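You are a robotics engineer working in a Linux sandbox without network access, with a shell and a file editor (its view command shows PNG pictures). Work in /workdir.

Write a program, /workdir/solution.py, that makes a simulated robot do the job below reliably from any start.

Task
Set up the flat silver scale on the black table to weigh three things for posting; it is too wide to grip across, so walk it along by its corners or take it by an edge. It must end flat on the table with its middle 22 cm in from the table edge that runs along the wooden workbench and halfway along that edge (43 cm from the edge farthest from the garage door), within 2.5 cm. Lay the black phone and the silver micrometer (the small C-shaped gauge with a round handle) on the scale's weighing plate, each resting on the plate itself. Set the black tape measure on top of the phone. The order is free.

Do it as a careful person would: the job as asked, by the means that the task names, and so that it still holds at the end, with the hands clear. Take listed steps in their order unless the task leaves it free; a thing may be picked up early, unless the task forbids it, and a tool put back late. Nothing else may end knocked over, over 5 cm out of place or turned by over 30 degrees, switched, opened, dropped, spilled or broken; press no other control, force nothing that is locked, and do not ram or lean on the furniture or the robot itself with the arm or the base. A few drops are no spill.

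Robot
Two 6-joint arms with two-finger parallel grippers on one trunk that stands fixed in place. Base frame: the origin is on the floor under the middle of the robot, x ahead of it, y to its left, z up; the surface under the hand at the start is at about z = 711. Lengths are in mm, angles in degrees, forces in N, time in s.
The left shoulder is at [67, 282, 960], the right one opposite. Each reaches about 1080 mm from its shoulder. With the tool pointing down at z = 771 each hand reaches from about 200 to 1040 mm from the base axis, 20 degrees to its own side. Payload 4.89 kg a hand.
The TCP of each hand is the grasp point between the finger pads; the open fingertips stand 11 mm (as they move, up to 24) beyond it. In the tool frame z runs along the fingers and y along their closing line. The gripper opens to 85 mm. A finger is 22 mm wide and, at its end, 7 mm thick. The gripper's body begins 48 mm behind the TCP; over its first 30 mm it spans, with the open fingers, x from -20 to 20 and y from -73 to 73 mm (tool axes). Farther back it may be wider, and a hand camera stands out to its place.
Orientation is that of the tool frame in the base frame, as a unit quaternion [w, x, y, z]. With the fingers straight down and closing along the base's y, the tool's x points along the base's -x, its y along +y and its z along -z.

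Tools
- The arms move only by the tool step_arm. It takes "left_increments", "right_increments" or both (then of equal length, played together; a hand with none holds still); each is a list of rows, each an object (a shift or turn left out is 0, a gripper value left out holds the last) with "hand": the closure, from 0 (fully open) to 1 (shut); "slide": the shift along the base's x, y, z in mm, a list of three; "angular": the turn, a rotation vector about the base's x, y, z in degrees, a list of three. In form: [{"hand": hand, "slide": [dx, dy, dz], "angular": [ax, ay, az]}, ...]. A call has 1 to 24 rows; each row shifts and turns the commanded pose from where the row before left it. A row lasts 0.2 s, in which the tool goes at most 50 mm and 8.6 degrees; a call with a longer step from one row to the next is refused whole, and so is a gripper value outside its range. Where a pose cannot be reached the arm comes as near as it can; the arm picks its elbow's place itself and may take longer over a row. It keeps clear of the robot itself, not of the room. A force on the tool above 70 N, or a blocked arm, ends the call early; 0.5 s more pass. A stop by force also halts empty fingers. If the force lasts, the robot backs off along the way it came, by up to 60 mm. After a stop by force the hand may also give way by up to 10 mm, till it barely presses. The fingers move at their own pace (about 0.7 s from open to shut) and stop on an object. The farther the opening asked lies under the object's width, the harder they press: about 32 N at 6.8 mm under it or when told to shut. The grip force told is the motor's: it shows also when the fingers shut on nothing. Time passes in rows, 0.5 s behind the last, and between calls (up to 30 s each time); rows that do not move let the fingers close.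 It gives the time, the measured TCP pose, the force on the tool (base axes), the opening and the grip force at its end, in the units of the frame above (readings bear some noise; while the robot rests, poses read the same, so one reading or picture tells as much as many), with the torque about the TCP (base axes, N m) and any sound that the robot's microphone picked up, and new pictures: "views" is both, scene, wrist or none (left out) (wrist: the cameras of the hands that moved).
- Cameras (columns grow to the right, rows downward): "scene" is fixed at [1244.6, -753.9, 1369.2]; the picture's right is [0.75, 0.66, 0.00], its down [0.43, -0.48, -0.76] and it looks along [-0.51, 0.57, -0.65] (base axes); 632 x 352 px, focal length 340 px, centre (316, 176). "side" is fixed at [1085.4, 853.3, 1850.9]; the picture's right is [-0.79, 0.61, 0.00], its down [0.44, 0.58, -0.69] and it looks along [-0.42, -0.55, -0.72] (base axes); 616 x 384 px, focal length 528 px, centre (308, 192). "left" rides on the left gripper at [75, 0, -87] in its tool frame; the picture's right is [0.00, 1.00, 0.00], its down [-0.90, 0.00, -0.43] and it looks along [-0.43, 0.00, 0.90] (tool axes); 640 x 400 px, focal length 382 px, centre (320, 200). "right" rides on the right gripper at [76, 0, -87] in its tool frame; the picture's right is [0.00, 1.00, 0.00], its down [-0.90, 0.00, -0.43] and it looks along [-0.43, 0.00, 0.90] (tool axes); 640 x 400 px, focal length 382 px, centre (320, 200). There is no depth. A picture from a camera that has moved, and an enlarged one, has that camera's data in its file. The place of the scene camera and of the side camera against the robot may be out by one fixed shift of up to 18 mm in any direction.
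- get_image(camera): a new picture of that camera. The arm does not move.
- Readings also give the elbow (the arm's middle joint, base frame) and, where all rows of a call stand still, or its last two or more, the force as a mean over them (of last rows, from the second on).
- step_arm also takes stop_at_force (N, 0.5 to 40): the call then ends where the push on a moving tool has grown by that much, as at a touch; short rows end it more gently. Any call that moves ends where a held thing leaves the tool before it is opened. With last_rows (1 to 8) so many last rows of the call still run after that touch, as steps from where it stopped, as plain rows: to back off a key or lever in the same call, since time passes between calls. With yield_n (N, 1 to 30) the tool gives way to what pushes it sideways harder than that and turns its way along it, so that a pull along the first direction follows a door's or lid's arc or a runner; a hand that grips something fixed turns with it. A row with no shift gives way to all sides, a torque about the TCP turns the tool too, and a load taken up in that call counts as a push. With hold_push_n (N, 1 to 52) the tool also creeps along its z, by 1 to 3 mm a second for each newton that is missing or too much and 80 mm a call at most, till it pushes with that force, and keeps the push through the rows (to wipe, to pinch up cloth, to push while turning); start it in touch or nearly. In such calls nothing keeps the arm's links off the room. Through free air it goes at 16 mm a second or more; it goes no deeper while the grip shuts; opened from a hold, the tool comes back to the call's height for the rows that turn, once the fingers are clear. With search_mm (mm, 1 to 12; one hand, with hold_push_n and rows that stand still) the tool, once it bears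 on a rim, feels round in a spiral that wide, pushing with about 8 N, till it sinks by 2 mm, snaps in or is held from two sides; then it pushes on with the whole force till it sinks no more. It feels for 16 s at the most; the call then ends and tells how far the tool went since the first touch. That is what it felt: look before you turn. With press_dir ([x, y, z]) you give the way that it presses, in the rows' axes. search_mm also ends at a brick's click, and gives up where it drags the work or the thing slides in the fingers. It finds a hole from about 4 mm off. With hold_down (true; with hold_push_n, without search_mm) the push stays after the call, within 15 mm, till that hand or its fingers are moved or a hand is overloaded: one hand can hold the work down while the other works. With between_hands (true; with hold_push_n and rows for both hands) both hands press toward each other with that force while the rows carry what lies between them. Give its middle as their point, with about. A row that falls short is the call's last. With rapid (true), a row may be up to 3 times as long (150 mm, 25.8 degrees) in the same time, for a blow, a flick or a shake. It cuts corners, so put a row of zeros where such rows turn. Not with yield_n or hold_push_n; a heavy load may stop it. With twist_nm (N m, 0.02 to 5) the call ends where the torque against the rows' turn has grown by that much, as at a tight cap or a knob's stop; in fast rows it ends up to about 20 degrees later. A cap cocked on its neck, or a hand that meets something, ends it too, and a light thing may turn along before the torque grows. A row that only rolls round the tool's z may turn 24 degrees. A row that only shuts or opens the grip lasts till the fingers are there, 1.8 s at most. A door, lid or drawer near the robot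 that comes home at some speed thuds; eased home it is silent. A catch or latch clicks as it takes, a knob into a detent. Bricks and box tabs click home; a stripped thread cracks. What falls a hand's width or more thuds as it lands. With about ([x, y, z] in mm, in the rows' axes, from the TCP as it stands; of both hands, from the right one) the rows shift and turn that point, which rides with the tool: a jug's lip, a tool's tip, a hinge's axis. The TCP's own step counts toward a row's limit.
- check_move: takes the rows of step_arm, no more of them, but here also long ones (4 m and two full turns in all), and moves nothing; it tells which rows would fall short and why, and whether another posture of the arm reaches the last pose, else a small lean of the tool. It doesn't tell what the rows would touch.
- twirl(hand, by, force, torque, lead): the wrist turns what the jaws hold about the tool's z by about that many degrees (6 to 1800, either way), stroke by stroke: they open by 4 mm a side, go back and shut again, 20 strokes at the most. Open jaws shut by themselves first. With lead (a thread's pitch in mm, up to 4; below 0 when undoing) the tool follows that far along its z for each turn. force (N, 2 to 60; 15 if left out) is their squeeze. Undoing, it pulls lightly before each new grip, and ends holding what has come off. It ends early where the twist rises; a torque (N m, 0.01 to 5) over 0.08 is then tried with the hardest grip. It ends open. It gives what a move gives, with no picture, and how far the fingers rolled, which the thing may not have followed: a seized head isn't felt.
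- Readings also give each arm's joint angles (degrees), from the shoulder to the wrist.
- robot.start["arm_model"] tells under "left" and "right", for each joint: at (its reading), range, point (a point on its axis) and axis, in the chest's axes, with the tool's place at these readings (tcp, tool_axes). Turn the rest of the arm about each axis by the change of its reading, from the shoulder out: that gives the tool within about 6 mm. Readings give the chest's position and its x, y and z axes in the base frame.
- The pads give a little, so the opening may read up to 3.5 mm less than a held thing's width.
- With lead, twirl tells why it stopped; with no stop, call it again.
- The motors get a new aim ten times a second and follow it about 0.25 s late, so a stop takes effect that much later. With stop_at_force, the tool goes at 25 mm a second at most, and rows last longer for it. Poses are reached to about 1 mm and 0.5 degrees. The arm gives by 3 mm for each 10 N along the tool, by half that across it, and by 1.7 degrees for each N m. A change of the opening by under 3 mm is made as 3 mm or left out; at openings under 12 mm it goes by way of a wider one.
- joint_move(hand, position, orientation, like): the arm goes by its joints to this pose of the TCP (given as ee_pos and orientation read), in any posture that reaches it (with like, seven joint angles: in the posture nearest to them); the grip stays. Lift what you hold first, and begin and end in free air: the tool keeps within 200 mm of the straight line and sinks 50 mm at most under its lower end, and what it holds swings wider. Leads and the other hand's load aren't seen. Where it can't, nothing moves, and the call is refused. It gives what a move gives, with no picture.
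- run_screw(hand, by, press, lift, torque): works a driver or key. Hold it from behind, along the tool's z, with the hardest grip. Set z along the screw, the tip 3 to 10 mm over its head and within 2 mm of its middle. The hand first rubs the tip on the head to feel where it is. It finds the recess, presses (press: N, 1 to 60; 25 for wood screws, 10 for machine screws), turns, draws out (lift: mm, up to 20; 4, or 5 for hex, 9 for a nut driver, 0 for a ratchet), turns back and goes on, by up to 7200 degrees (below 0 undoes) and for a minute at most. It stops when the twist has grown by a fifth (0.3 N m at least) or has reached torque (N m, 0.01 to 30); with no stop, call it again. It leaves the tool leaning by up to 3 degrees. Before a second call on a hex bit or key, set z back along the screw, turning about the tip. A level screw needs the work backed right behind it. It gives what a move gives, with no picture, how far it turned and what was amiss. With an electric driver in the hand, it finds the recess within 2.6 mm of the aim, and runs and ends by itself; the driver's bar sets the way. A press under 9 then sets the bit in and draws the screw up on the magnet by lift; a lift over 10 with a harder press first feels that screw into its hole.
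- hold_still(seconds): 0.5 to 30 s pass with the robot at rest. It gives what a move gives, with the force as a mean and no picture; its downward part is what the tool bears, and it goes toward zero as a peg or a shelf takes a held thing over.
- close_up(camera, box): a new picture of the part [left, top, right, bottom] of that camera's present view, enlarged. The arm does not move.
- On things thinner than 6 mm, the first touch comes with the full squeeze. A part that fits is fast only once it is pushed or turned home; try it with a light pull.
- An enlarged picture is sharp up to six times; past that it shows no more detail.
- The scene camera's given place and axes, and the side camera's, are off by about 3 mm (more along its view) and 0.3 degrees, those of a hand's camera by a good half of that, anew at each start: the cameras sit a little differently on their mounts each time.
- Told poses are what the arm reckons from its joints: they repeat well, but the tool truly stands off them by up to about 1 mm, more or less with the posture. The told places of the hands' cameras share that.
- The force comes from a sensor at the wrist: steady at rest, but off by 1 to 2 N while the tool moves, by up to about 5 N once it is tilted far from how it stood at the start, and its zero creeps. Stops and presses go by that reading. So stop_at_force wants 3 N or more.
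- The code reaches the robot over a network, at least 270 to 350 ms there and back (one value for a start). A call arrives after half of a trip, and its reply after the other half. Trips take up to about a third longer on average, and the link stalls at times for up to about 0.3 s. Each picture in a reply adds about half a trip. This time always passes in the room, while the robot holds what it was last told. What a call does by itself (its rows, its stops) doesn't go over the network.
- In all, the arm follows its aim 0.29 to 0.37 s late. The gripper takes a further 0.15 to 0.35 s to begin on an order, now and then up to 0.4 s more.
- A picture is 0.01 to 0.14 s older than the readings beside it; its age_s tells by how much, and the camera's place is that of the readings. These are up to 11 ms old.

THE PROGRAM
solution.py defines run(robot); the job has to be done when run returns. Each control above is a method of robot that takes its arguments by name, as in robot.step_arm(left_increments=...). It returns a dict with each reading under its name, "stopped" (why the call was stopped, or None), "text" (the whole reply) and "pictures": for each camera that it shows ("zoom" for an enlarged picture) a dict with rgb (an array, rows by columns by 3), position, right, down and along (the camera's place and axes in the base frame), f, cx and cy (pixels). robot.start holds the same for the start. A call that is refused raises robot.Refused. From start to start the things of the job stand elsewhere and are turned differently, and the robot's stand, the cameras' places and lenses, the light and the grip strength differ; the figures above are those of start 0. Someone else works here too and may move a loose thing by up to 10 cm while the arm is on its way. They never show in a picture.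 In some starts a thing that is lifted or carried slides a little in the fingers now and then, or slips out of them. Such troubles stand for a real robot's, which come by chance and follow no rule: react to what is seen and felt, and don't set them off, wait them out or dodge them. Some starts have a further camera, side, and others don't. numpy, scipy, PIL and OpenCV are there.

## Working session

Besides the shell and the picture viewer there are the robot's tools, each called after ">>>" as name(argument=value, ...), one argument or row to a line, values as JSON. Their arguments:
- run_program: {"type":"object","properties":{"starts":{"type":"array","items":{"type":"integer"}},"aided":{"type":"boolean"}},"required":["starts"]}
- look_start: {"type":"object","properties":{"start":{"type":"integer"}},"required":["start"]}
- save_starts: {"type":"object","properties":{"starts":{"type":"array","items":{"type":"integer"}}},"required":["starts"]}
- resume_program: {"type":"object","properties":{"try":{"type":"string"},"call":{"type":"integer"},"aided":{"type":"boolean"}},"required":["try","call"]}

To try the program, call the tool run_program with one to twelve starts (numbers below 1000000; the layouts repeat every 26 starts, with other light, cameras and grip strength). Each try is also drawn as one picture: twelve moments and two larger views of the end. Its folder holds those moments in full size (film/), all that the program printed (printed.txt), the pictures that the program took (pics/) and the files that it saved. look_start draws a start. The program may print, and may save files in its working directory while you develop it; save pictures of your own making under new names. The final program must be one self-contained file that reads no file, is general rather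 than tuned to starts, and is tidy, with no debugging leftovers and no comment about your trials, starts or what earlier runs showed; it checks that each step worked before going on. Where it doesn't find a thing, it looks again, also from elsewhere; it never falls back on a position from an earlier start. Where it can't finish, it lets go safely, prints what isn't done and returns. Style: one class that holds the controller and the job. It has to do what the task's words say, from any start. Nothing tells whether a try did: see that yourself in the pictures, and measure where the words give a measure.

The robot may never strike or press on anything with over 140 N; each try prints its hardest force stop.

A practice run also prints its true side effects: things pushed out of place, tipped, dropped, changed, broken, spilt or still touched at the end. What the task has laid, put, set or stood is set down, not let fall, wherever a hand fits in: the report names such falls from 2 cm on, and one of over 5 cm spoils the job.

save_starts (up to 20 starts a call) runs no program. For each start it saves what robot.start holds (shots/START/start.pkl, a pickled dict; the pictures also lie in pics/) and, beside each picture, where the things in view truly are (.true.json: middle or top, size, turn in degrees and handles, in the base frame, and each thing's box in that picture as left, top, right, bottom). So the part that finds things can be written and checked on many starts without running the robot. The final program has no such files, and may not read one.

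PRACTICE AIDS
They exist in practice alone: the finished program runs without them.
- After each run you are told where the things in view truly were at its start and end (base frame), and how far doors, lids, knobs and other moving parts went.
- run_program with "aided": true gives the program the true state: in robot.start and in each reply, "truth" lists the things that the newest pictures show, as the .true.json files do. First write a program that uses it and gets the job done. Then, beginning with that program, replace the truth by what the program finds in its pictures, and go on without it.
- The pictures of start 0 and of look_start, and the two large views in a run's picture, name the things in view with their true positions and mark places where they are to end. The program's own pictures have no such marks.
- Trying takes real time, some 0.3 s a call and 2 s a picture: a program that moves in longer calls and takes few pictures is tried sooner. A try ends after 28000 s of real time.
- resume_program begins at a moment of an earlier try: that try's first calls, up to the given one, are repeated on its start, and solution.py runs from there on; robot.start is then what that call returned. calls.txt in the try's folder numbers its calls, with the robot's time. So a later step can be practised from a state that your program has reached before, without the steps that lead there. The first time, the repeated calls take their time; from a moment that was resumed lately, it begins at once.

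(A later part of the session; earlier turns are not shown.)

```bash
cd /workdir && cat mk.sh && wc -l src/* && cat src/a_head.py src/f_job.py
```

```text
#!/bin/bash
cd /workdir; cat src/*.py > solution.py; for f in "$@"; do cat dev/$f.py >> solution.py; done; python3 -c "import runpy; runpy.run_path('solution.py')"
   16 src/a_head.py
   84 src/b_geom.py
  118 src/c_shapes.py
  149 src/d_vision.py
  545 src/f_job.py
  912 total
"""Set up the parts scale and load it with the phone, the micrometer and the tape measure.

Lengths are in mm, angles in degrees, forces in N. Heights count from the table top.
A thing's place is [x, y, yaw, height of what it rests on].
A hand's pose is [x, y, height, yaw, lean along x, lean along y].
"""
from itertools import product

import cv2
import numpy as np
from numpy.linalg import norm
from scipy import fft
from scipy.spatial.transform import Rotation

TABLE_Z = 711.0
OPEN = 85.0


# ------------------------------------------------------------------ the job

TRAVEL_HEIGHT = 130
PARKED = {"left": np.array([420.0, 520, 350, 0, 0, 0]), "right": np.array([420.0, -420, 350, 0, 0, 0])}
OTHER = {"left": "right", "right": "left"}
WRIST_SENSE = {"left": 1, "right": -1}
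SURVEYS = [[(380, 220), (660, 220), (960, 200), (800, -60), (560, -80)],
           [(420, 320), (700, 320), (1050, 300), (1000, 60), (700, 60), (400, 60), (450, -180), (750, -180)]]
GOAL = (0, 430 - 220)  # from the middle of the table
ON_PLATE = {"phone": [(-18, -33, 0), (-18, -33, 180)], "micrometer": [(-33, 43, 180), (-3, 45, 0)]}
HAND_ROOM = 170  # to keep between a hand and clutter, which may be tall and overhang what is seen of it
RIM_LEAN = 35
RIM_OPENING = 30
MOST_STEPS = 30


class Weighing:
    def __init__(self, robot):
        self.robot = robot
        self.readings = robot.start
        self.table = None
        self.space_at = None
        self.places = {}
        self.unseen = set(THINGS)
        self.handled = "scale"
        self.tried_holds = []
        self.missed_grips = 0
        self.vain_searches = 0

    # -------------------------------------------------------------- controller

    def pose(self, hand):
        """The measured pose, its yaw counted on through whole turns of the wrist."""
        w, x, y, z = self.readings[hand + "_orientation"]
        axes = Rotation.from_quat([x, y, z, w]).as_matrix()
        lean = np.degrees(np.arccos(min(1, -axes[2, 2]))) * heading(bearing(axes[:, 2]))
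        pose = np.r_[np.subtract(self.readings[hand + "_ee_pos"], (0, 0, TABLE_Z)), 0, lean]
        joints = self.readings[hand + "_joint angles"]
        pose[3] = wrap(-bearing(tool_axes(pose).T @ axes[:, 0]), WRIST_SENSE[hand] * (joints[6] - joints[0]))
        return pose

    def opening(self, hand):
        return self.readings[hand + "_grip_width"]

    def rows(self, hand, path, pace, swing=8.3):
        """Rows of at most pace mm and swing degrees that lead through the poses of a path."""
        pose, rows = self.pose(hand), []
        for goal in path:
            change = goal - pose
            count = int(max(norm(change[:3]) / pace, (abs(change[3]) + norm(change[4:])) / swing)) + 1
            for _ in range(count):
                turn = Rotation.from_matrix(tool_axes(pose + change / count) @ tool_axes(pose).T)
                rows.append({"slide": (change[:3] / count).tolist(), "angular": turn.as_rotvec(degrees=True).tolist()})
                pose = pose + change / count
        return rows

    def play(self, hand, rows, **options):
        """Send rows; gives the reason if they were stopped."""
        for k in range(0, len(rows), 24):
            self.readings = self.robot.step_arm(**{hand + "_increments": rows[k:k + 24]}, **options)
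            if self.readings["stopped"]:
                break
        return self.readings["stopped"]

    def move(self, hand, *path, pace=45, **options):
        """Straight moves that have to arrive."""
        stopped = self.play(hand, self.rows(hand, path, pace), **options)
        miss = self.pose(hand) - path[-1]
        if stopped or norm(miss[:3]) > 6 or norm(miss[3:]) > 4:
            raise RuntimeError(stopped or f"the {hand} hand fell short")

    def feel(self, hand, pose, pace=1, force=5):
        """A slow move that ends at a touch; tells whether there was one."""
        return bool(self.play(hand, self.rows(hand, [pose], pace), stop_at_force=force))

    def shift(self, hand, way=(0, 0), up=0, pace=10, **options):
        self.play(hand, self.rows(hand, [shifted(self.pose(hand), way, up)], pace), **options)

    def set_opening(self, hand, width):
        self.play(hand, [{"hand": float(np.clip(1 - width / OPEN, 0, 1))}, {}])

    def route(self, hand, pose):
        """The way to a pose over everything that lies on the table."""
        return [at_height(p, max(p[2], TRAVEL_HEIGHT)) for p in (self.pose(hand), pose)] + [pose]

    def park(self, hand):
        if norm(self.pose(hand) - PARKED[hand]) > 10:
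            self.move(hand, *self.route(hand, PARKED[hand]))

    def reaches(self, hand, first, *further):
        """Whether a hand can go through these poses once the other is parked."""
        self.park(OTHER[hand])
        rows = self.rows(hand, self.route(hand, first) + list(further), 200, 70)
        try:
            return "every row is in reach" in self.robot.check_move(**{hand + "_increments": rows})["text"]
        except self.robot.Refused:
            return False

    def travel(self, hand, pose, opening):
        """Bring a hand to a pose, feeling its way once it is below the travelling height."""
        self.park(OTHER[hand])
        change = self.pose(hand) - pose
        if norm(change[:2]) > 15 or norm(change[3:]) > 10 or pose[2] >= TRAVEL_HEIGHT:
            self.move(hand, *self.route(hand, pose)[:2])
        if abs(self.opening(hand) - opening) > 3:
            self.set_opening(hand, opening)
        if pose[2] < TRAVEL_HEIGHT:
            self.move(hand, pose, pace=5, stop_at_force=10)

    @staticmethod
    def hands_for(spot):
        return ("left", "right") if spot[1] > 100 else ("right", "left")

    def take_on(self, pose, *ways):
        """A hand, and this pose or its half turn, from which it reaches all these shifts; None if there is none."""
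        for hand in self.hands_for(pose + np.r_[ways[-1], 0, 0, 0, 0]):
            for yaw in sorted(wrap(pose[3] + np.array([0, 180])), key=abs):
                start = shifted(pose, turn=yaw - pose[3])
                path = [shifted(start, way) for way in ways]
                if self.reaches(hand, *path, at_height(path[-1], TRAVEL_HEIGHT)):
                    return hand, start
        return None

    # -------------------------------------------------------------- looking

    def picture(self, hand):
        self.play(hand, [{}])
        picture = dict(self.robot.get_image(camera=hand)["pictures"][hand], slopes={})
        pose = self.pose(hand)
        picture["position"] = np.subtract(picture["position"], (0, 0, TABLE_Z))
        picture["clear"] = clear_pixels(picture, pose[:3], tool_axes(pose), self.opening(hand))
        return picture

    def view(self, spot, distance=330):
        """A picture of a spot on the table from as nearly straight above as an arm reaches."""
        for hand in self.hands_for(spot):
            for lean in (-25, -12, 0, 12, 25):
                pose = np.array([spot[0], spot[1], 0.0, 0, lean, 0])
                pose[:3] -= tool_axes(pose) @ (distance * np.array([-0.43, 0, 0.9]) + [75, 0, -87])
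                if self.reaches(hand, pose, shifted(pose, (20, 0))):
                    self.travel(hand, pose, OPEN)
                    return self.picture(hand)
        raise RuntimeError("no camera can be brought over the table there")

    def supports(self, name):
        """What a thing may rest on, the highest first."""
        below = {"scale": [], "phone": ["scale"]}.get(name, ["phone", "scale"])
        return [other for other in below if other in self.places]

    def level(self, name, spot):
        """The height of what would bear a thing at a spot."""
        under = (other for other in self.supports(name) if depth_in(footprint(other, self.places[other]), spot) > 0)
        return next((top(other, self.places[other]) for other in under), 0)

    def settled(self, name, place):
        return np.r_[place[:3], self.level(name, to_base(place, THINGS[name]["middle"]))]

    def candidates(self, name, picture, middle, span):
        """Where a thing may lie within span of middle, as (match, place)."""
        searches = [(middle, span, 0)]
        searches += [(self.places[other], 130, top(other, self.places[other])) for other in self.supports(name)
                     if np.abs(self.places[other][:2] - middle[:2]).max() < span + 100]
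        found = []
        for centre, reach, height in searches:
            edges = THINGS[name]["edges"](height > 0)
            yaws = np.arange(0, 180 if name == "phone" else 360, 6 if name == "tape" else 3)
            for guess in guesses([picture], edges, centre, reach, height, yaws, 2.0, 4):
                for flip in (0, 180) if name == "scale" else (0,):
                    place, match = fit([picture], edges, guess + [0, 0, flip, 0])
                    borne = any(self.level(name, corner) == height for corner in footprint(name, place))
                    if borne and depth_in(to_base(self.table, TABLE_OUTLINE), place) > 0:
                        found.append((match, self.settled(name, place)))
        return found

    def find(self, name, picture, near, expected_within=12):
        """Search a picture for a thing and note its place; less of a match will do where it was expected."""
        match, place = max(self.candidates(name, picture, near, 130), default=(0, near),
                           key=lambda f: f[0] + 0.01 * heading(f[1][2] - near[2])[0])
        if match < THINGS[name]["match"] * (0.7 if norm(place[:2] - near[:2]) < expected_within else 1):
            self.unseen.add(name)
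            return False
        self.places[name] = by_keys(picture, place) if name == "phone" else place
        self.unseen.discard(name)
        return True

    def find_table(self, pictures):
        edges = table_edges()
        starts = guesses(pictures, edges, np.mean(SURVEYS[0], 0), 400, 0, np.arange(-15, 16), 5.0, 2)
        table, match = max((fit(pictures, edges, start) for start in starts), key=lambda f: f[1])
        if match > 0.35:
            self.table = table
        return match > 0.35

    def survey(self):
        """Search the table for what is unseen and check each find from close by, from more places if need be."""
        overview = []
        for spots in SURVEYS:
            pictures = [self.view(spot, 420) for spot in spots]
            overview += pictures
            if self.table is None and not self.find_table(overview):
                continue
            for name in [name for name in THINGS if name in self.unseen]:
                found = [f for picture, spot in zip(pictures, spots) for f in self.candidates(name, picture, spot, 320)]
                for _, place in sorted(found, key=lambda f: -f[0])[:3]:
                    if self.find(name, self.view(place), place, 0):
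                        break
            self.space_at = open_space(overview, self.table, [footprint(*known) for known in self.places.items()])
            if not self.unseen:
                return
        for name in self.unseen & set(self.places):  # a thing that leans on another matches less well
            self.find(name, self.view(self.places[name]), self.places[name], 130)

    def look(self, name):
        """Look at a thing again from above, and at all that should lie close to it."""
        if name in self.places:
            spot = self.places[name][:2]
            picture = self.view(spot)
            for other in THINGS:
                if other in self.places and norm(self.places[other][:2] - spot) < 120:
                    self.find(other, picture, self.places[other])
        if self.unseen:
            self.survey()
        if len(self.places) < len(THINGS) or name in self.unseen:
            self.vain_searches += 1
            raise RuntimeError("not found: " + ", ".join(sorted(self.unseen)))

    def aim(self, name, hand, pose):
        """Find a thing exactly from a pose above it; seen from two sides, the camera's own error cancels."""
        turn = next((t for t in (180, -180, 140, -140) if self.reaches(hand, pose, shifted(pose, turn=1.03 * t))), 0)
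        before, seen = self.places[name], []
        for side in (shifted(pose, turn=turn), pose):
            self.travel(hand, side, OPEN)
            found = self.find(name, self.picture(hand), before)
            change = self.places[name] - before
            if not found or norm(change[:2]) > 12 or abs(wrap(2 * change[2])) > 16:
                raise RuntimeError(f"the {name} is not where it was")
            seen.append(self.places[name])
        change = seen[0] - seen[1]
        self.places[name] = seen[1] + np.r_[change[:2], wrap(2 * change[2]) / 2, 0] / 2
        return self.places[name]

    def confirm(self, name, hand):
        """Make sure with a last picture that a thing still lies where the fingers expect it."""
        before = self.places[name]
        place, match = fit([self.picture(hand)], THINGS[name]["edges"](before[3] > 0), before)
        if match < 0.42 * THINGS[name]["match"] or norm(place[:2] - before[:2]) > 11:
            raise RuntimeError(f"the {name} is not where it was")

    # -------------------------------------------------------------- the scale

    def goal(self):
        return to_base(self.table, GOAL)

    def drags(self, way):
        """Holds on the rim by which the scale slides straight along a way, as (pose, areas swept), the best first."""
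        place, options = self.places["scale"], []
        for point, outward in RIM_HOLDS:
            hold = np.r_[to_base(place, point), place[2] + outward]
            ahead, aside = turned(hold[:2] - place[:2], -bearing(way))
            low = swept(to_base(hold, oblong(28, 15, x=28)), way)
            high = swept(to_base(hold, oblong(60, 30, x=60)), way)
            body = swept(footprint("scale", place), way)
            lanes = {name: [body, high if name == "tape" else low] for name in LOOSE}
            pose = np.r_[hold[:2] + 4 * heading(hold[2]), 32, hold[2] + 90, -RIM_LEAN * heading(hold[2])]
            cost = abs(aside) + (30 + norm(way)) * (ahead < 0) + 20 * len(self.in_lanes(lanes))
            cost += 40 * sum(norm(pose[:2] - tried) < 20 for tried in self.tried_holds)
            options.append((cost, pose, lanes))
        return [option[1:] for option in sorted(options, key=lambda o: o[0])]

    def in_lanes(self, lanes):
        return [name for name in reversed(LOOSE)
                if min(gap(lane, footprint(name, self.places[name])) for lane in lanes[name]) < 8]

    def move_scale(self):
        way = self.goal() - self.places["scale"][:2]
        for pose, lanes in self.drags(way)[:20]:
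            out = -15 * pose[4:] / RIM_LEAN
            plan = self.take_on(pose, 1.5 * out, (0, 0), way, way + 1.5 * out)
            if plan is None:
                continue
            for name in self.in_lanes(lanes):
                return self.transfer(name, self.free_places(name, lanes[name]))
            return self.drag(*plan, out)
        raise RuntimeError("no hand reaches the rim of the scale")

    def drag(self, hand, pose, out):
        """Put one fingertip under the plate's rim and the other over it, pinch it and pull the scale along."""
        self.handled = "scale"
        self.tried_holds.append(pose[:2].copy())
        before = self.places["scale"]
        above = np.r_[(pose[:2] + before[:2]) / 2, 170, pose[3], 0, 0]
        if self.reaches(hand, above):
            pose[:2] = to_base(self.aim("scale", hand, above), turned(pose[:2] - before[:2], -before[2]))
        self.travel(hand, shifted(pose, out, 60), RIM_OPENING)
        if self.feel(hand, shifted(pose, out, 4), pace=4):
            raise RuntimeError("something lies where the finger has to go")
        self.confirm("scale", hand)
        if not self.feel(hand, shifted(pose, out, -7)):
            raise RuntimeError("the table was not felt")
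        pose = at_height(pose, self.pose(hand)[2] + 2.4)
        try:
            self.move(hand, shifted(pose, out), pose, pace=3)
            self.set_opening(hand, 0)
            if self.opening(hand) < 7:
                raise RuntimeError("the fingers did not shut on the rim")
            self.shift(hand, self.goal() - self.places["scale"][:2])
        finally:
            self.places["scale"][:2] += self.pose(hand)[:2] - pose[:2]
            self.set_opening(hand, RIM_OPENING)
            self.shift(hand, 1.4 * out, 1, pace=6)

    # -------------------------------------------------------------- making room

    def clearances(self, name, place):
        """For each thing that stands higher than a thing's underside at a place: the gaps to it and to its fingers."""
        gaps = {}
        for other, there in self.places.items():
            rise, outline = top(other, there) - place[3], footprint(other, there)
            if other != name and rise > 1:
                gaps[other] = gap(footprint(name, place), outline), gap(finger_room(name, place, rise), outline)
        return gaps

    def in_the_way(self, name, place, margin=2):
        """The things that leave no room to grip a thing at a place, the highest first."""
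        near = [other for other, gaps in self.clearances(name, place).items() if min(gaps) < margin]
        return sorted(near, key=lambda other: -top(other, self.places[other]))

    def crowding(self, name, place):
        """A cost for how near a thing at a place, and the hand that grips it, come to clutter or the table's edge."""
        space = self.space_at(to_base(place, np.r_[outline_points(name), [THINGS[name]["grip"]]]))
        return 40 * max(25 - space.min(), 0) + 2 * max(HAND_ROOM - space[-1], 0)

    def free_places(self, name, lanes):
        """Bare spots of the table near a thing, clear of the lanes and of the other things."""
        place, options = self.places[name], []
        taken = lanes + [footprint(other, self.places[other]) for other in THINGS if other != name]
        for distance, angle, turn in product(range(20, 321, 25), range(0, 360, 15), (0, 45, -45, 90)):
            target = np.r_[place[:2] + distance * heading(angle), place[2] + turn, 0]
            if all(gap(footprint(name, target), lane) > 30 for lane in taken):
                cost = distance + abs(turn) + self.crowding(name, target) + norm(target[:2] - self.goal()) / 2
                options.append((cost, target))
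        return [target for _, target in sorted(options, key=lambda o: o[0])[:4]]

    def push_off(self, name, other):
        """Push a thing off another that it may lean on, with the shut fingertips just over that one."""
        place, points = self.places[name], outline_points(name)
        angle, overlap = parting(footprint(name, place), footprint(other, self.places[other]))
        along, across = turned(to_base(place, points), -angle).T
        rear = along < along.min() + max(overlap, 0) / 2 + 6
        on_keys = (name == "phone") & (points[:, 1] < -30) & (np.abs(points[:, 0] + 4) < 52)
        contact = np.argmin(np.abs(across - across[rear].mean()) + 200 * ~rear + 400 * on_keys)
        spot = turned([along.min() - 14, across[contact]], angle)
        way = (max(overlap, 0) + 20) * heading(angle)
        hand = self.touch_down(np.r_[spot, top(other, self.places[other]) + fingertip(0), angle + 90, 0, 0], way)
        self.shift(hand, up=2.5)
        self.shift(hand, way, pace=4, stop_at_force=15)
        self.shift(hand, up=40)

    def draw(self, name, inward=False):
        """Lay the shut fingertips on a thing and draw it to where there is room to grip it, or into reach."""
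        place, options = self.places[name], []
        least = {other: min(gaps[0], 3) - 1 for other, gaps in self.clearances(name, place).items()}
        for angle in range(0, 360, 15):
            for distance in range(20, 91, 10):
                there = place + np.r_[distance * heading(angle), 0, 0]
                if any(gaps[0] < least[other] for other, gaps in self.clearances(name, there).items()):
                    break
                if self.settled(name, there)[3] == place[3] and not self.in_the_way(name, there, 12):
                    cost = distance + self.crowding(name, there) + 3 * inward * norm(there[:2] - self.goal())
                    options.append((cost, (distance + 4) * heading(angle)))
        if not options:
            raise RuntimeError(f"there is no room to grip the {name}")
        _, way = min(options, key=lambda o: o[0])
        pose = grip_pose(name, place, 0)
        pose[:3] = *to_base(place, THINGS[name]["middle"]), top(name, place) + fingertip(0) - 6
        hand = self.touch_down(pose, way)
        rows = [{}] * 3 + self.rows(hand, [shifted(self.pose(hand), way)], 5)
        self.play(hand, rows, hold_push_n=8, press_dir=[0, 0, -1])
        self.shift(hand, up=40)

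    def touch_down(self, pose, way):
        """Bring shut fingers down on what lies at a pose; gives their hand, one that can go a way from there."""
        for lean in (0, 15, 30):
            leaning = np.r_[pose[:4], lean * heading(bearing(pose[:2] - self.goal()))]
            leaning[:2] -= fingertip(0) * tool_axes(leaning)[:2, 2]
            plan = self.take_on(leaning, (0, 0), way)
            if plan is not None:
                hand, leaning = plan
                self.travel(hand, shifted(leaning, up=45), 0)
                self.feel(hand, shifted(leaning, up=-2), pace=2, force=4)
                return hand
        raise RuntimeError("no hand reaches there")

    def make_room(self, name, targets):
        """Do one thing about whatever hinders a thing's transfer; tells whether anything did."""
        place = self.places[name]
        near = self.in_the_way(name, place)
        above = [other for other in near if name in self.supports(other) and self.places[other][3] == top(name, place)]
        touching = [other for other in near if self.clearances(name, place)[other][0] < 4]
        blocking = min((self.in_the_way(name, target) for target in targets), key=len)
        if above or blocking:
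            other = (above or blocking)[0]
            self.transfer(other, self.free_places(other, [footprint(name, target) for target in targets]))
        elif touching:
            self.push_off(name, touching[0])
            self.look(name)
            stayed = norm(self.places[name][:2] - place[:2]) < 5
            came_off = gap(footprint(name, self.places[name]), footprint(touching[0], self.places[touching[0]])) > -3
            if (stayed or came_off) and self.in_the_way(name, self.places[name]):
                self.draw(name)
        elif near or self.missed_grips >= 2:
            self.missed_grips = 0
            self.draw(name)
        else:
            return False
        return True

    # -------------------------------------------------------------- the loose things

    def targets(self, name):
        """The places where a thing is to end."""
        if name == "tape":
            phone, yaw = self.places["phone"], self.places["tape"][2]
            return [np.r_[phone[:2], yaw + turn, top("phone", phone)] for turn in (0, 90, -90)]
        scale = self.places["scale"]
        return [np.r_[to_base(scale, (x, y)), scale[2] + yaw, top("scale", scale)] for x, y, yaw in ON_PLATE[name]]

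    def plan_transfer(self, name, targets):
        """The hand, the yaw to grip with, the target and the turn that suit the arms best; None if out of reach."""
        place, options = self.places[name], []
        for (rank, target), near in product(enumerate(targets), (-180, 0, 180)):
            start = grip_pose(name, place, near)
            turn = wrap(target[2] - place[2])
            camera = start[:2] - 100 * heading(start[3])
            cost = abs(turn) + abs(start[3]) / 2 + norm(camera - self.goal()) + 10 * rank
            if name == "micrometer" and target[3] > 0 and (target - place)[:2] @ heading(target[2] + 90) > 0:
                cost += 400  # with its bow leading it may roll over if it falls on the plate's rim
            if not self.in_the_way(name, target):
                options.append((cost, start, grip_pose(name, target, start[3] + turn), target, turn))
        for hand, (_, start, end, target, turn) in product(self.hands_for(place), sorted(options, key=lambda o: o[0])):
            pick, put = ([shifted(pose, up=up, turn=spare) for up, spare in [(60, 6), (-6, -6), (30, 0)]]
                         for pose in (start, end))
            if self.reaches(hand, *pick, shifted(pick[-1], turn=turn / 2), shifted(pick[-1], turn=turn), *put):
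                return hand, start[3], target, turn
        return None

    def holds(self, name, hand):
        return abs(self.opening(hand) - THINGS[name]["width"]) < 5

    def grip(self, name, hand, yaw):
        """Shut the fingers on a thing; gives their pose."""
        self.missed_grips += 1
        place = self.places[name]
        place = self.aim(name, hand, at_height(grip_pose(name, place, yaw), top(name, place) + 42))
        pose = grip_pose(name, place, yaw)
        self.travel(hand, at_height(pose, top(name, place) + 28), wide_opening(name))
        if self.feel(hand, pose, pace=3, force=6):
            raise RuntimeError(f"a finger touched something on the way down to the {name}")
        self.confirm(name, hand)
        self.set_opening(hand, THINGS[name]["width"] - 10)
        return pose

    def carry(self, name, hand, start, target, turn):
        """Carry a held thing, just high enough to clear all on its way, and lower it till it is borne."""
        place, end = self.places[name], grip_pose(name, target, start[3] + turn)
        if not self.holds(name, hand):
            raise RuntimeError(f"the fingers did not shut on the {name}")
        self.missed_grips = 0
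        lane = swept(np.array(arc(*start[:2], 45 if name == "tape" else 115, 0, 360)), end[:2] - start[:2])
        height = 11 + max(top(other, there) for other, there in self.places.items()
                          if other == "scale" or other != name and gap(lane, footprint(other, there)) < 0)
        self.move(hand, shifted(start, up=height - place[3]), pace=10)
        self.move(hand, shifted(start, up=height - place[3], turn=turn), shifted(end, up=height - target[3]), pace=20)
        if not self.holds(name, hand):
            raise RuntimeError(f"the {name} slipped out")
        if not (self.feel(hand, shifted(end, up=3), pace=3) or self.feel(hand, shifted(end, up=-6))):
            raise RuntimeError(f"nothing bears the {name} at its place")

    def transfer(self, name, targets):
        self.handled = name
        if not targets:
            raise RuntimeError(f"there is no free place for the {name}")
        if self.make_room(name, targets):
            return
        plan = self.plan_transfer(name, targets)
        if plan is None:
            return self.draw(name, inward=True)
        hand, yaw, target, turn = plan
        start = self.grip(name, hand, yaw)
        try:
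            self.carry(name, hand, start, target, turn)
        except (RuntimeError, self.robot.Refused):
            if self.holds(name, hand):
                self.feel(hand, at_height(self.pose(hand), start[2] - self.places[name][3] - 3), pace=2)
            raise
        finally:
            self.set_opening(hand, wide_opening(name))
            self.shift(hand, up=40)
            self.places[name][:2] += self.pose(hand)[:2] - start[:2]

    # -------------------------------------------------------------- the whole job

    def is_done(self, name):
        if self.unseen & {name, "scale"} or len(self.places) < len(THINGS):
            return False
        place, scale, phone = (self.places[n] for n in (name, "scale", "phone"))
        if name == "scale":
            loaded = any(self.places[other][3] > 0 for other in LOOSE)
            return norm(place[:2] - self.goal()) < (17 if loaded else 11)
        if name == "tape":
            return place[3] == top("phone", phone) and depth_in(footprint("phone", phone), place) > 25
        within = min(depth_in(to_base(scale, WEIGHING_AREA), corner) for corner in footprint(name, place)) > 0
        apart = name == "phone" or gap(footprint(name, place), footprint("phone", phone)) > 2
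        return place[3] == top("scale", scale) and within and apart

    def open_steps(self):
        return [name for name in THINGS if not self.is_done(name)]

    def work_on(self, name):
        if name == "scale":
            self.move_scale()
        else:
            self.transfer(name, self.targets(name))

    def run(self):
        """Look at what was handled last, then go on with the first open step, until there is none."""
        for step in reversed(range(MOST_STEPS)):
            try:
                self.look(self.handled)
                if not self.open_steps() or step == 0:
                    break
                self.work_on(self.open_steps()[0])
            except (RuntimeError, self.robot.Refused) as trouble:
                print("Setback:", trouble)
                if self.vain_searches == 3:
                    break
        for hand in PARKED:
            self.play(hand, self.rows(hand, self.route(hand, PARKED[hand]), 45))
        print("Not done: " + ", ".join(self.open_steps()) if self.open_steps() else "Done.")


def run(robot):
    Weighing(robot).run()
```

```bash
cd /workdir && cat src/b_geom.py src/c_shapes.py src/d_vision.py; cat dev/x5.py; ./mk.sh log x5
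```

```text
# ------------------------------------------------------------------ geometry

def heading(angle):
    return np.array([np.cos(np.radians(angle)), np.sin(np.radians(angle))])


def bearing(vector):
    return np.degrees(np.arctan2(vector[1], vector[0]))


def wrap(angle, middle=0.0):
    return (angle - middle + 180) % 360 - 180 + middle


def turned(points, angle):
    c, s = heading(angle)
    return np.asarray(points, float) @ np.array([[c, s], [-s, c]])


def to_base(place, points):
    return turned(points, place[2]) + place[:2]


def arc(x, y, radius, first, last):
    angles = np.linspace(first, last, int(abs(last - first)) // 15 + 1)
    return [(x, y) + radius * heading(a) for a in angles]


def oblong(half_x, half_y, radius=0.0, x=0.0, y=0.0):
    """Closed anticlockwise outline of a rectangle with rounded corners."""
    points = []
    for k, (sx, sy) in enumerate([(1, 1), (-1, 1), (-1, -1), (1, -1)]):
        points += arc(x + sx * (half_x - radius), y + sy * (half_y - radius), radius, 90 * k, 90 * k + 90)
    return np.array(points + points[:1])


def hull(points):
    return cv2.convexHull(np.array(points, np.float32))[:, 0]


def swept(polygon, way):
    return hull(np.r_[polygon, polygon + way])


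def widened(polygon, margin):
    return hull([corner + margin * heading(angle) for corner in polygon for angle in range(0, 360, 45)])


def depth_in(polygon, point):
    """How far inside a convex polygon a point lies, below 0 outside."""
    return cv2.pointPolygonTest(hull(polygon), (float(point[0]), float(point[1])), True)


def gap(one, other):
    """Distance between two convex polygons, below 0 where they overlap."""
    return -depth_in((hull(one)[:, None] - hull(other)).reshape(-1, 2), (0, 0))


def parting(one, other):
    """The bearing in which one polygon comes free of another soonest, and how far it has to go."""
    angles = np.arange(0, 360, 5)
    distances = (other @ heading(angles)).max(0) - (one @ heading(angles)).min(0)
    return angles[distances.argmin()], distances.min()


def tool_axes(pose):
    """Fingers down, the camera looking along the yaw, then tipped so that the fingers point along the lean."""
    tip = Rotation.from_rotvec([pose[5], -pose[4], 0], degrees=True)
    return (tip * Rotation.from_euler("z", pose[3], degrees=True)).as_matrix() @ np.diag([-1.0, 1, -1])


def shifted(pose, way=(0, 0), up=0.0, turn=0.0):
    return pose + [way[0], way[1], up, turn, 0, 0]


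def at_height(pose, height):
    return shifted(pose, up=height - pose[2])


def fingertip(opening):
    """How far the fingertips stand beyond the TCP; they swing on links 57 mm long."""
    return np.sqrt(57.0 ** 2 - (opening / 2 - 5) ** 2) - 32.9


# ------------------------------------------------------------------ the things, each in its own frame

def edge(points, height, side, spacing, weight=1.0):
    """Samples along a line as rows of x, y, height, tangent x, tangent y, side, weight.

    side is 1 where the line's left is the lighter, -1 where it is the darker, 0 where either may be.
    """
    points = np.array(points, float)
    run = np.r_[0, np.cumsum(norm(np.diff(points, axis=0), axis=1))]
    stops = np.linspace(0, run[-1], max(1, round(run[-1] / spacing)) + 1)
    ends = np.stack([np.interp(stops, run, points[:, k]) for k in (0, 1)], 1)
    tangent = np.diff(ends, axis=0)
    tangent /= norm(tangent, axis=1, keepdims=True)
    ones = np.ones((len(tangent), 1))
    return np.hstack([(ends[1:] + ends[:-1]) / 2, height * ones, tangent, side * ones, weight * ones])


def table_edges():
    """x points away from the garage door, y toward the workbench, whose edge stands for the dark gap before it."""
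    rim = (arc(-350, 350, 80, 90, 180) + arc(-350, -350, 80, 180, 270)
           + arc(350, -350, 80, 270, 360) + arc(350, 350, 80, 0, 60))
    return np.vstack([edge(rim, 0, -1, 8), edge([(-280, 440), (430, 440)], 0, 1, 8)])


def scale_edges(on_plate):
    """x points toward the display and the tare key."""
    return np.vstack([edge(oblong(109.6, 84.6, 20), 16.5, 0, 4),
                      edge(oblong(12, 30, x=86.5), 18, 0, 4, 0.7),
                      edge(arc(86, 55, 9, 0, 360), 20, -1, 3)])


def phone_edges(on_plate):
    """On the table the screen stands out against its frame, on the plate the whole body against the plate."""
    if on_plate:
        return edge(oblong(78.3, 37.9, 13), 7, -1, 3)
    return np.vstack([edge(oblong(75, 34.7, 10), 10.5, -1, 3), edge(oblong(78.3, 37.9, 13), 9.5, 0, 3, 0.6)])


def micrometer_edges(on_plate):
    """x runs from the handle to the anvil, y from the spindle to the bow with its black label."""
    side = 0 if on_plate else 1
    frame = [(-9.8, -23), (1.3, -23), (1.5, -4.6), (6.7, 4), (18.3, 8), (30.7, 4), (35.5, -5.6), (36.2, -22),
             (48.8, -22), (49.5, -2.6), (41.3, 16), (19.7, 23.7), (-1.2, 17), (-9.8, -1.6), (-9.8, -10)]
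    label = [(3.3, 14), (6, 8.3), (19.7, 11), (35, 7), (38.8, 13), (19.7, 21.2), (3.3, 14)]
    lines = [edge(frame, 11.5, side, 2.5), edge(label, 11.5, -1, 2.5, 2 if on_plate else 0.5),
             edge([(-80.5, -12), (-80.5, -22)], 10, side, 2.5)]
    for x0, x1, radius, height in [(3, 28, 3, 7), (-25, -11, 6.7, 8), (-66, -30, 8.7, 9), (-80, -70, 6.3, 10)]:
        lines += [edge([(x0, -17 - radius), (x1, -17 - radius)], height, side, 2.5),
                  edge([(x1, -17 + radius), (x0, -17 + radius)], height, side, 2.5)]
    return np.vstack(lines)


def tape_edges(on_plate):
    """The belt clip lies along x; the lock and the hook are on the flat -y side."""
    case = arc(1, -1, 26.7, 0, 180) + arc(-21.5, -23, 4, 180, 270) + arc(24.5, -23, 4, 270, 360) + [(27.7, -1)]
    clip = [(-20, -9.2), (22.8, -8.4), (22.8, 7), (-20, 7.6), (-20, -9.2)]
    slot = [(-8, -3.8), (12.5, -2.6), (12.5, 1), (-8, 2)]
    return np.vstack([edge(case, 26, 0, 2.5), edge(clip, 32, 1, 2), edge(slot, 32, -1, 2, 0.7),
                      edge(arc(-1, -1, 21.3, 30, 150), 28.5, 0, 2.5, 0.6),
                      edge(arc(-1, -1, 21.3, 210, 330), 28.5, 0, 2.5, 0.6),
                      edge([(30.4, -32), (30.4, -20)], 20, 0, 2), edge([(18, -29.3), (28, -29.3)], 20, 0, 2)])


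# edges: what a camera sees of it; match: how well they must fit; outline and top: the room that it takes;
# middle: its centre of mass; grip: the point between the fingers; closing: their line; width: what they shut on;
# tips: their height on it.
THINGS = {
    "scale": dict(edges=scale_edges, match=0.47, outline=oblong(110, 85, 20), top=18, middle=(0, 0)),
    "phone": dict(edges=phone_edges, match=0.43, outline=oblong(78.5, 39, 13, y=-1), top=11, middle=(0, 0),
                  grip=(-2.5, 0), closing=90, width=76, tips=1.5),
    "micrometer": dict(edges=micrometer_edges, match=0.39, top=18, middle=(-4, -12),
                       outline=[(-81, -24), (-66, -26), (49, -23), (50, -2), (42, 16), (20, 24), (-2, 17), (-81, -10)],
                       grip=(19.8, 4.5), closing=0, width=59, tips=2.3),
    "tape": dict(edges=tape_edges, match=0.37, outline=oblong(28, 29, 4, 2, -3), top=33, middle=(0, 0),
                 grip=(1, -3), closing=0, width=55, tips=6),
}
TABLE_OUTLINE = oblong(430, 430, 80)
LOOSE = ("phone", "micrometer", "tape")
PHONE_KEYS = [(-39.5, -16.3), (12, 31)]  # spans along x, on the -y side; the grip lies between them
WEIGHING_AREA = oblong(92, 85, 10, x=-18)

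# Points of the plate's rim, with their outward direction, that are clear of the display and the tare key.
RIM_HOLDS = ([((-110, y), 180) for y in range(-60, 61, 6)]
             + [((x, side * 85), side * 90) for x in range(-84, 43, 6) for side in (-1, 1)]
             + [((110, y), 0) for y in range(-60, 19, 6)])


def footprint(name, place):
    return to_base(place, THINGS[name]["outline"])


def outline_points(name):
    outline = THINGS[name]["outline"]
    return edge(np.r_[outline, outline[:1]], 0, 0, 3)[:, :2]


def top(name, place):
    return place[3] + THINGS[name]["top"]


def wide_opening(name):
    return min(OPEN, THINGS[name]["width"] + 12)


def finger_room(name, place, height):
    """The room that the open fingers take around a thing, at a height over what it rests on."""
    thing = THINGS[name]
    reach = wide_opening(name) / 2 + 8 + max(height - thing["tips"], 0) / 3
    return to_base(place, turned(oblong(reach, 12), thing["closing"]) + thing["grip"])


def grip_pose(name, place, yaw):
    """The pose that grips a thing lying at place, turned whichever way is nearer to yaw."""
    thing = THINGS[name]
    return np.r_[to_base(place, thing["grip"]), place[3] + thing["tips"] + fingertip(thing["width"]),
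                 yaw + wrap(2 * (place[2] + thing["closing"] + 90 - yaw)) / 2, 0, 0]


# ------------------------------------------------------------------ vision

def project(picture, points):
    """Pixel coordinates (column, row) of points given by x, y and height."""
    rays = points - picture["position"]
    depth = np.maximum(rays @ picture["along"], 1.0)
    return np.stack([picture["cx"] - 0.5 + picture["f"] * (rays @ picture["right"]) / depth,
                     picture["cy"] - 0.5 + picture["f"] * (rays @ picture["down"]) / depth], -1).astype(np.float32)


def sample(image, pixels):
    return cv2.remap(image, pixels, None, cv2.INTER_LINEAR, borderValue=0)


def clear_pixels(picture, tcp, axes, opening):
    """1 where a hand's picture shows the room, 0 where it shows the hand's own fingers."""
    clear = np.ones(picture["rgb"].shape[:2], np.float32)
    inner, tip = opening / 2 - 2, fingertip(opening)
    sections = [(13, 12, tip + 2), (14, 19, tip - 20), (17, 24, tip - 34), (21, 50, -42)]  # half width, thickness, z
    for side in (-1, 1):
        for pair in zip(sections, sections[1:]):
            corners = [(sx * x, side * (inner + y), z) for x, thick, z in pair for sx in (-1, 1) for y in (0, thick)]
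            pixels = project(picture, tcp + np.array(corners) @ axes.T)
            cv2.fillConvexPoly(clear, cv2.convexHull(pixels.astype(np.int32)), 0)
    return clear


def brightness(picture, blur):
    return np.log(cv2.GaussianBlur(picture["rgb"].astype(np.float32).mean(2), (0, 0), blur) + 8)


def slopes(image, clear, faint):
    """Gradient as a complex image, scaled so that every clear edge has a height of about 1."""
    gx, gy = (cv2.Sobel(image, cv2.CV_32F, k, 1 - k, scale=0.125) * clear for k in (1, 0))
    return (gx + 1j * gy) / np.sqrt(3 * cv2.GaussianBlur(gx * gx + gy * gy, (0, 0), 2.5) + faint ** 2)


def guesses(pictures, edges, middle, span, rests, yaws, cell, count):
    """The likeliest places of a shape within span of middle, from the pictures laid flat side by side."""
    extent = norm(edges[:, :2], axis=1).max()
    n = fft.next_fast_len(int(2 * (span + extent) / cell))
    steps = (np.arange(n) - n // 2) * cell
    level = rests + np.median(edges[:, 2])
    grid = np.dstack(np.meshgrid(middle[0] + steps, middle[1] + steps) + (np.full((n, n), level),))
    field, views = np.zeros((n, n), np.complex64), np.zeros((n, n), np.float32)
    for picture in pictures:
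        pixels = project(picture, grid)
        pixel_size = (picture["position"][2] - level) / picture["f"]
        clear = cv2.erode((sample(picture["clear"], pixels) > 0.99).astype(np.float32), np.ones((3, 3)))
        field += slopes(sample(brightness(picture, 0.6 * cell / pixel_size), pixels), clear, 0.05)
        views += clear
    field /= np.maximum(views, 1)
    spectra = fft.fft2(np.stack([field, field ** 2 / (np.abs(field) + 1e-6)]))
    sided = edges[:, 5] != 0
    best, best_yaw = np.full((n, n), -1.0), np.zeros((n, n))
    for yaw in yaws:
        column, row = np.round(turned(edges[:, :2], yaw) / cell).astype(int).T
        normal = turned(edges[:, 3:5], yaw + 90) @ [1, 1j]
        pattern = np.zeros((2, n, n), np.complex64)
        np.add.at(pattern, (1 - sided, row, column), np.where(sided, normal * edges[:, 5], normal ** 2) * edges[:, 6])
        match = fft.ifft2((spectra * fft.fft2(pattern).conj()).sum(0)).real
        best_yaw[match > best] = yaw
        best = np.maximum(best, match)
    best[np.maximum.outer(np.abs(steps), np.abs(steps)) > span] = -1
    places = []
    for _ in range(count):
        row, column = np.unravel_index(best.argmax(), best.shape)
        places.append(np.array([*grid[row, column, :2], best_yaw[row, column], rests]))
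        cv2.circle(best, (int(column), int(row)), 5, -1, -1)
    return places


def agreement(pictures, edges, places, blur):
    """For each place: how well the shape's edges match the pictures, from 0 to about 1."""
    c, s = heading(places[:, 2:3])
    x, y, z, tx, ty, side, weight = edges.T
    points = np.stack([places[:, :1] + c * x - s * y, places[:, 1:2] + s * x + c * y, places[:, 3:] + z], -1)
    tangents = np.stack([c * tx - s * ty, s * tx + c * ty, 0 * c * tx], -1)
    total = views = 0
    for picture in pictures:
        if blur not in picture["slopes"]:
            field = slopes(brightness(picture, blur), picture["clear"], 0.04 / blur ** 0.5)
            picture["slopes"][blur] = np.dstack([field.real, field.imag, picture["clear"]])
        pixels = project(picture, points)
        run = (project(picture, points + tangents) - pixels) @ np.complex64([1, 1j])
        seen = sample(picture["slopes"][blur], pixels)
        across = (seen[..., 0] + 1j * seen[..., 1]) * 1j * run.conj() / (np.abs(run) + 1e-6)
        total = total + np.where(side != 0, side * across.real, (across ** 2).real / (np.abs(across) + 1e-6))
        views = views + seen[..., 2]
    return (total / np.maximum(views, 1)) @ weight / weight.sum()


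def fit(pictures, edges, place):
    """Move a place uphill to where the shape matches best; gives the place and its match.

    The height may give a little meanwhile, as the cameras' own heights are not exact.
    """
    lever = np.sqrt((edges[:, :2] ** 2).sum(1).mean())
    moves = np.stack(np.meshgrid(*[(0, -1, 1)] * 4), -1).reshape(-1, 4) * [1, 1, np.degrees(1 / lever), 2]
    pixel_size = min(norm(p["position"] - place[[0, 1, 3]]) / p["f"] for p in pictures)
    grain, rests = round(max(0.9, 0.7 / pixel_size), 1), place[3]
    for blur, stride in [(3.3, 2.2), (1.8, 1.1), (1, 0.55), (1, 0.17)]:
        for _ in range(12):
            trials = place + moves * stride * grain * pixel_size
            trials = trials[np.abs(trials[:, 3] - rests) < 6]
            match = agreement(pictures, edges, trials, blur * grain)
            place = trials[match.argmax()]
            if match.argmax() == 0:
                break
    return np.r_[place[:3], rests], match.max()


def by_keys(picture, place):
    """The phone's place, turned end for end and shifted along its length as its side keys show."""
    image, options = brightness(picture, 0.9), []
    x, y = np.meshgrid(np.arange(-55, 47, 0.5), np.arange(-40.5, -37.5, 0.5))
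    keys = sum((first < x[0]) & (x[0] < last) for first, last in PHONE_KEYS)
    for flip, shift in product((0, 180), np.arange(-3.5, 3.6, 0.25)):
        trial = place + np.r_[shift * heading(place[2]), flip, 0]
        points = np.dstack([to_base(trial, np.dstack([x, y])), np.full(x.shape, place[3] + 7.5)])
        options.append((np.abs(sample(image, project(picture, points)) @ (keys - keys.mean())).max(), trial))
    return max(options, key=lambda o: o[0])[1]


def open_space(pictures, table, known):
    """A function that tells how far spots lie from all that was not seen as bare table, the known outlines apart."""
    cell, corner = 3.0, table[:2] - 600
    steps = np.arange(400) * cell
    grid = np.dstack(np.meshgrid(corner[0] + steps, corner[1] + steps, [0]))
    total = views = 0
    for picture in pictures:
        pixels, window = project(picture, grid), np.ones((3, 3))
        clear = cv2.erode(sample(picture["clear"], pixels), window) > 0.99
        total = total + cv2.morphologyEx(sample(brightness(picture, 1.6), pixels), cv2.MORPH_GRADIENT, window) * clear
        views = views + clear
    contrast = cv2.medianBlur(np.float32(np.where(views > 0, total / np.maximum(views, 1), 1)), 5)

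    def inside(polygon):
        return cv2.fillConvexPoly(np.zeros(contrast.shape, np.uint8), np.int32((hull(polygon) - corner) / cell), 1)

    on_table = inside(to_base(table, TABLE_OUTLINE))
    _, patches = cv2.connectedComponents(np.uint8(contrast > 4 * np.percentile(contrast[on_table > 0], 35)))
    bare = np.uint8((patches == 0) | (np.bincount(patches.ravel())[patches] < 40))  # specks of paint don't count
    for outline in known:
        bare |= inside(widened(outline, 30))
    distances = cell * cv2.distanceTransform(bare & on_table, cv2.DIST_L2, 5)
    return lambda spots: sample(distances, np.float32((spots - corner) / cell)[None])[0]

# injected drops near the rim
MOST_STEPS=50
class Inject(Logged):
    left={'phone':2,'micrometer':2,'tape':2}
    def carry(s,n,hand,start,target,turn):
        s.job=(n,target,turn,start) if target[3]>0 and s.places[n][3]==0 and s.left[n] else None
        try: super().carry(n,hand,start,target,turn)
        finally: s.job=None
    job=None; rng=None
    def move(s,hand,*path,pace=45,**o):
        if not s.job or pace!=20: return super().move(hand,*path,pace=pace,**o)
        if s.rng is None: s.rng=np.random.default_rng(int(abs(s.robot.start['right_ee_pos'][1])*10)+int(s.robot.start['pictures']['left']['rgb'].sum()))
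        n,target,turn,start=s.job; s.left[n]-=1; place=s.places[n]; rows=s.rows(hand,path,pace)
        ov=s.rng.uniform(-15,{'phone':45,'micrometer':55,'tape':50}[n])
        for k in range(len(rows)):
            p=place+np.r_[np.sum([r['slide'][:2] for r in rows[:k+1]],0),sum(r['angular'][2] for r in rows[:k+1]),0]; p[:2]=start[:2]+(p-place)[:2]+turned(place[:2]-start[:2],p[2]-place[2])
            if abs(p[2]-place[2]-turn)<1 and gap(footprint(n,p),footprint('scale',s.places['scale']))<-ov: break
        rows=rows[:k+1]
        if len(rows)>24: s.play(hand,rows[:-24]); rows=rows[-24:]
        rows[-1]['hand']=1-wide_opening(n)/OPEN
        s.play(hand,rows+[] ); s.job=None
        raise RuntimeError(f'INJECTED {n} {ov:.0f}')
Logged=Inject
```

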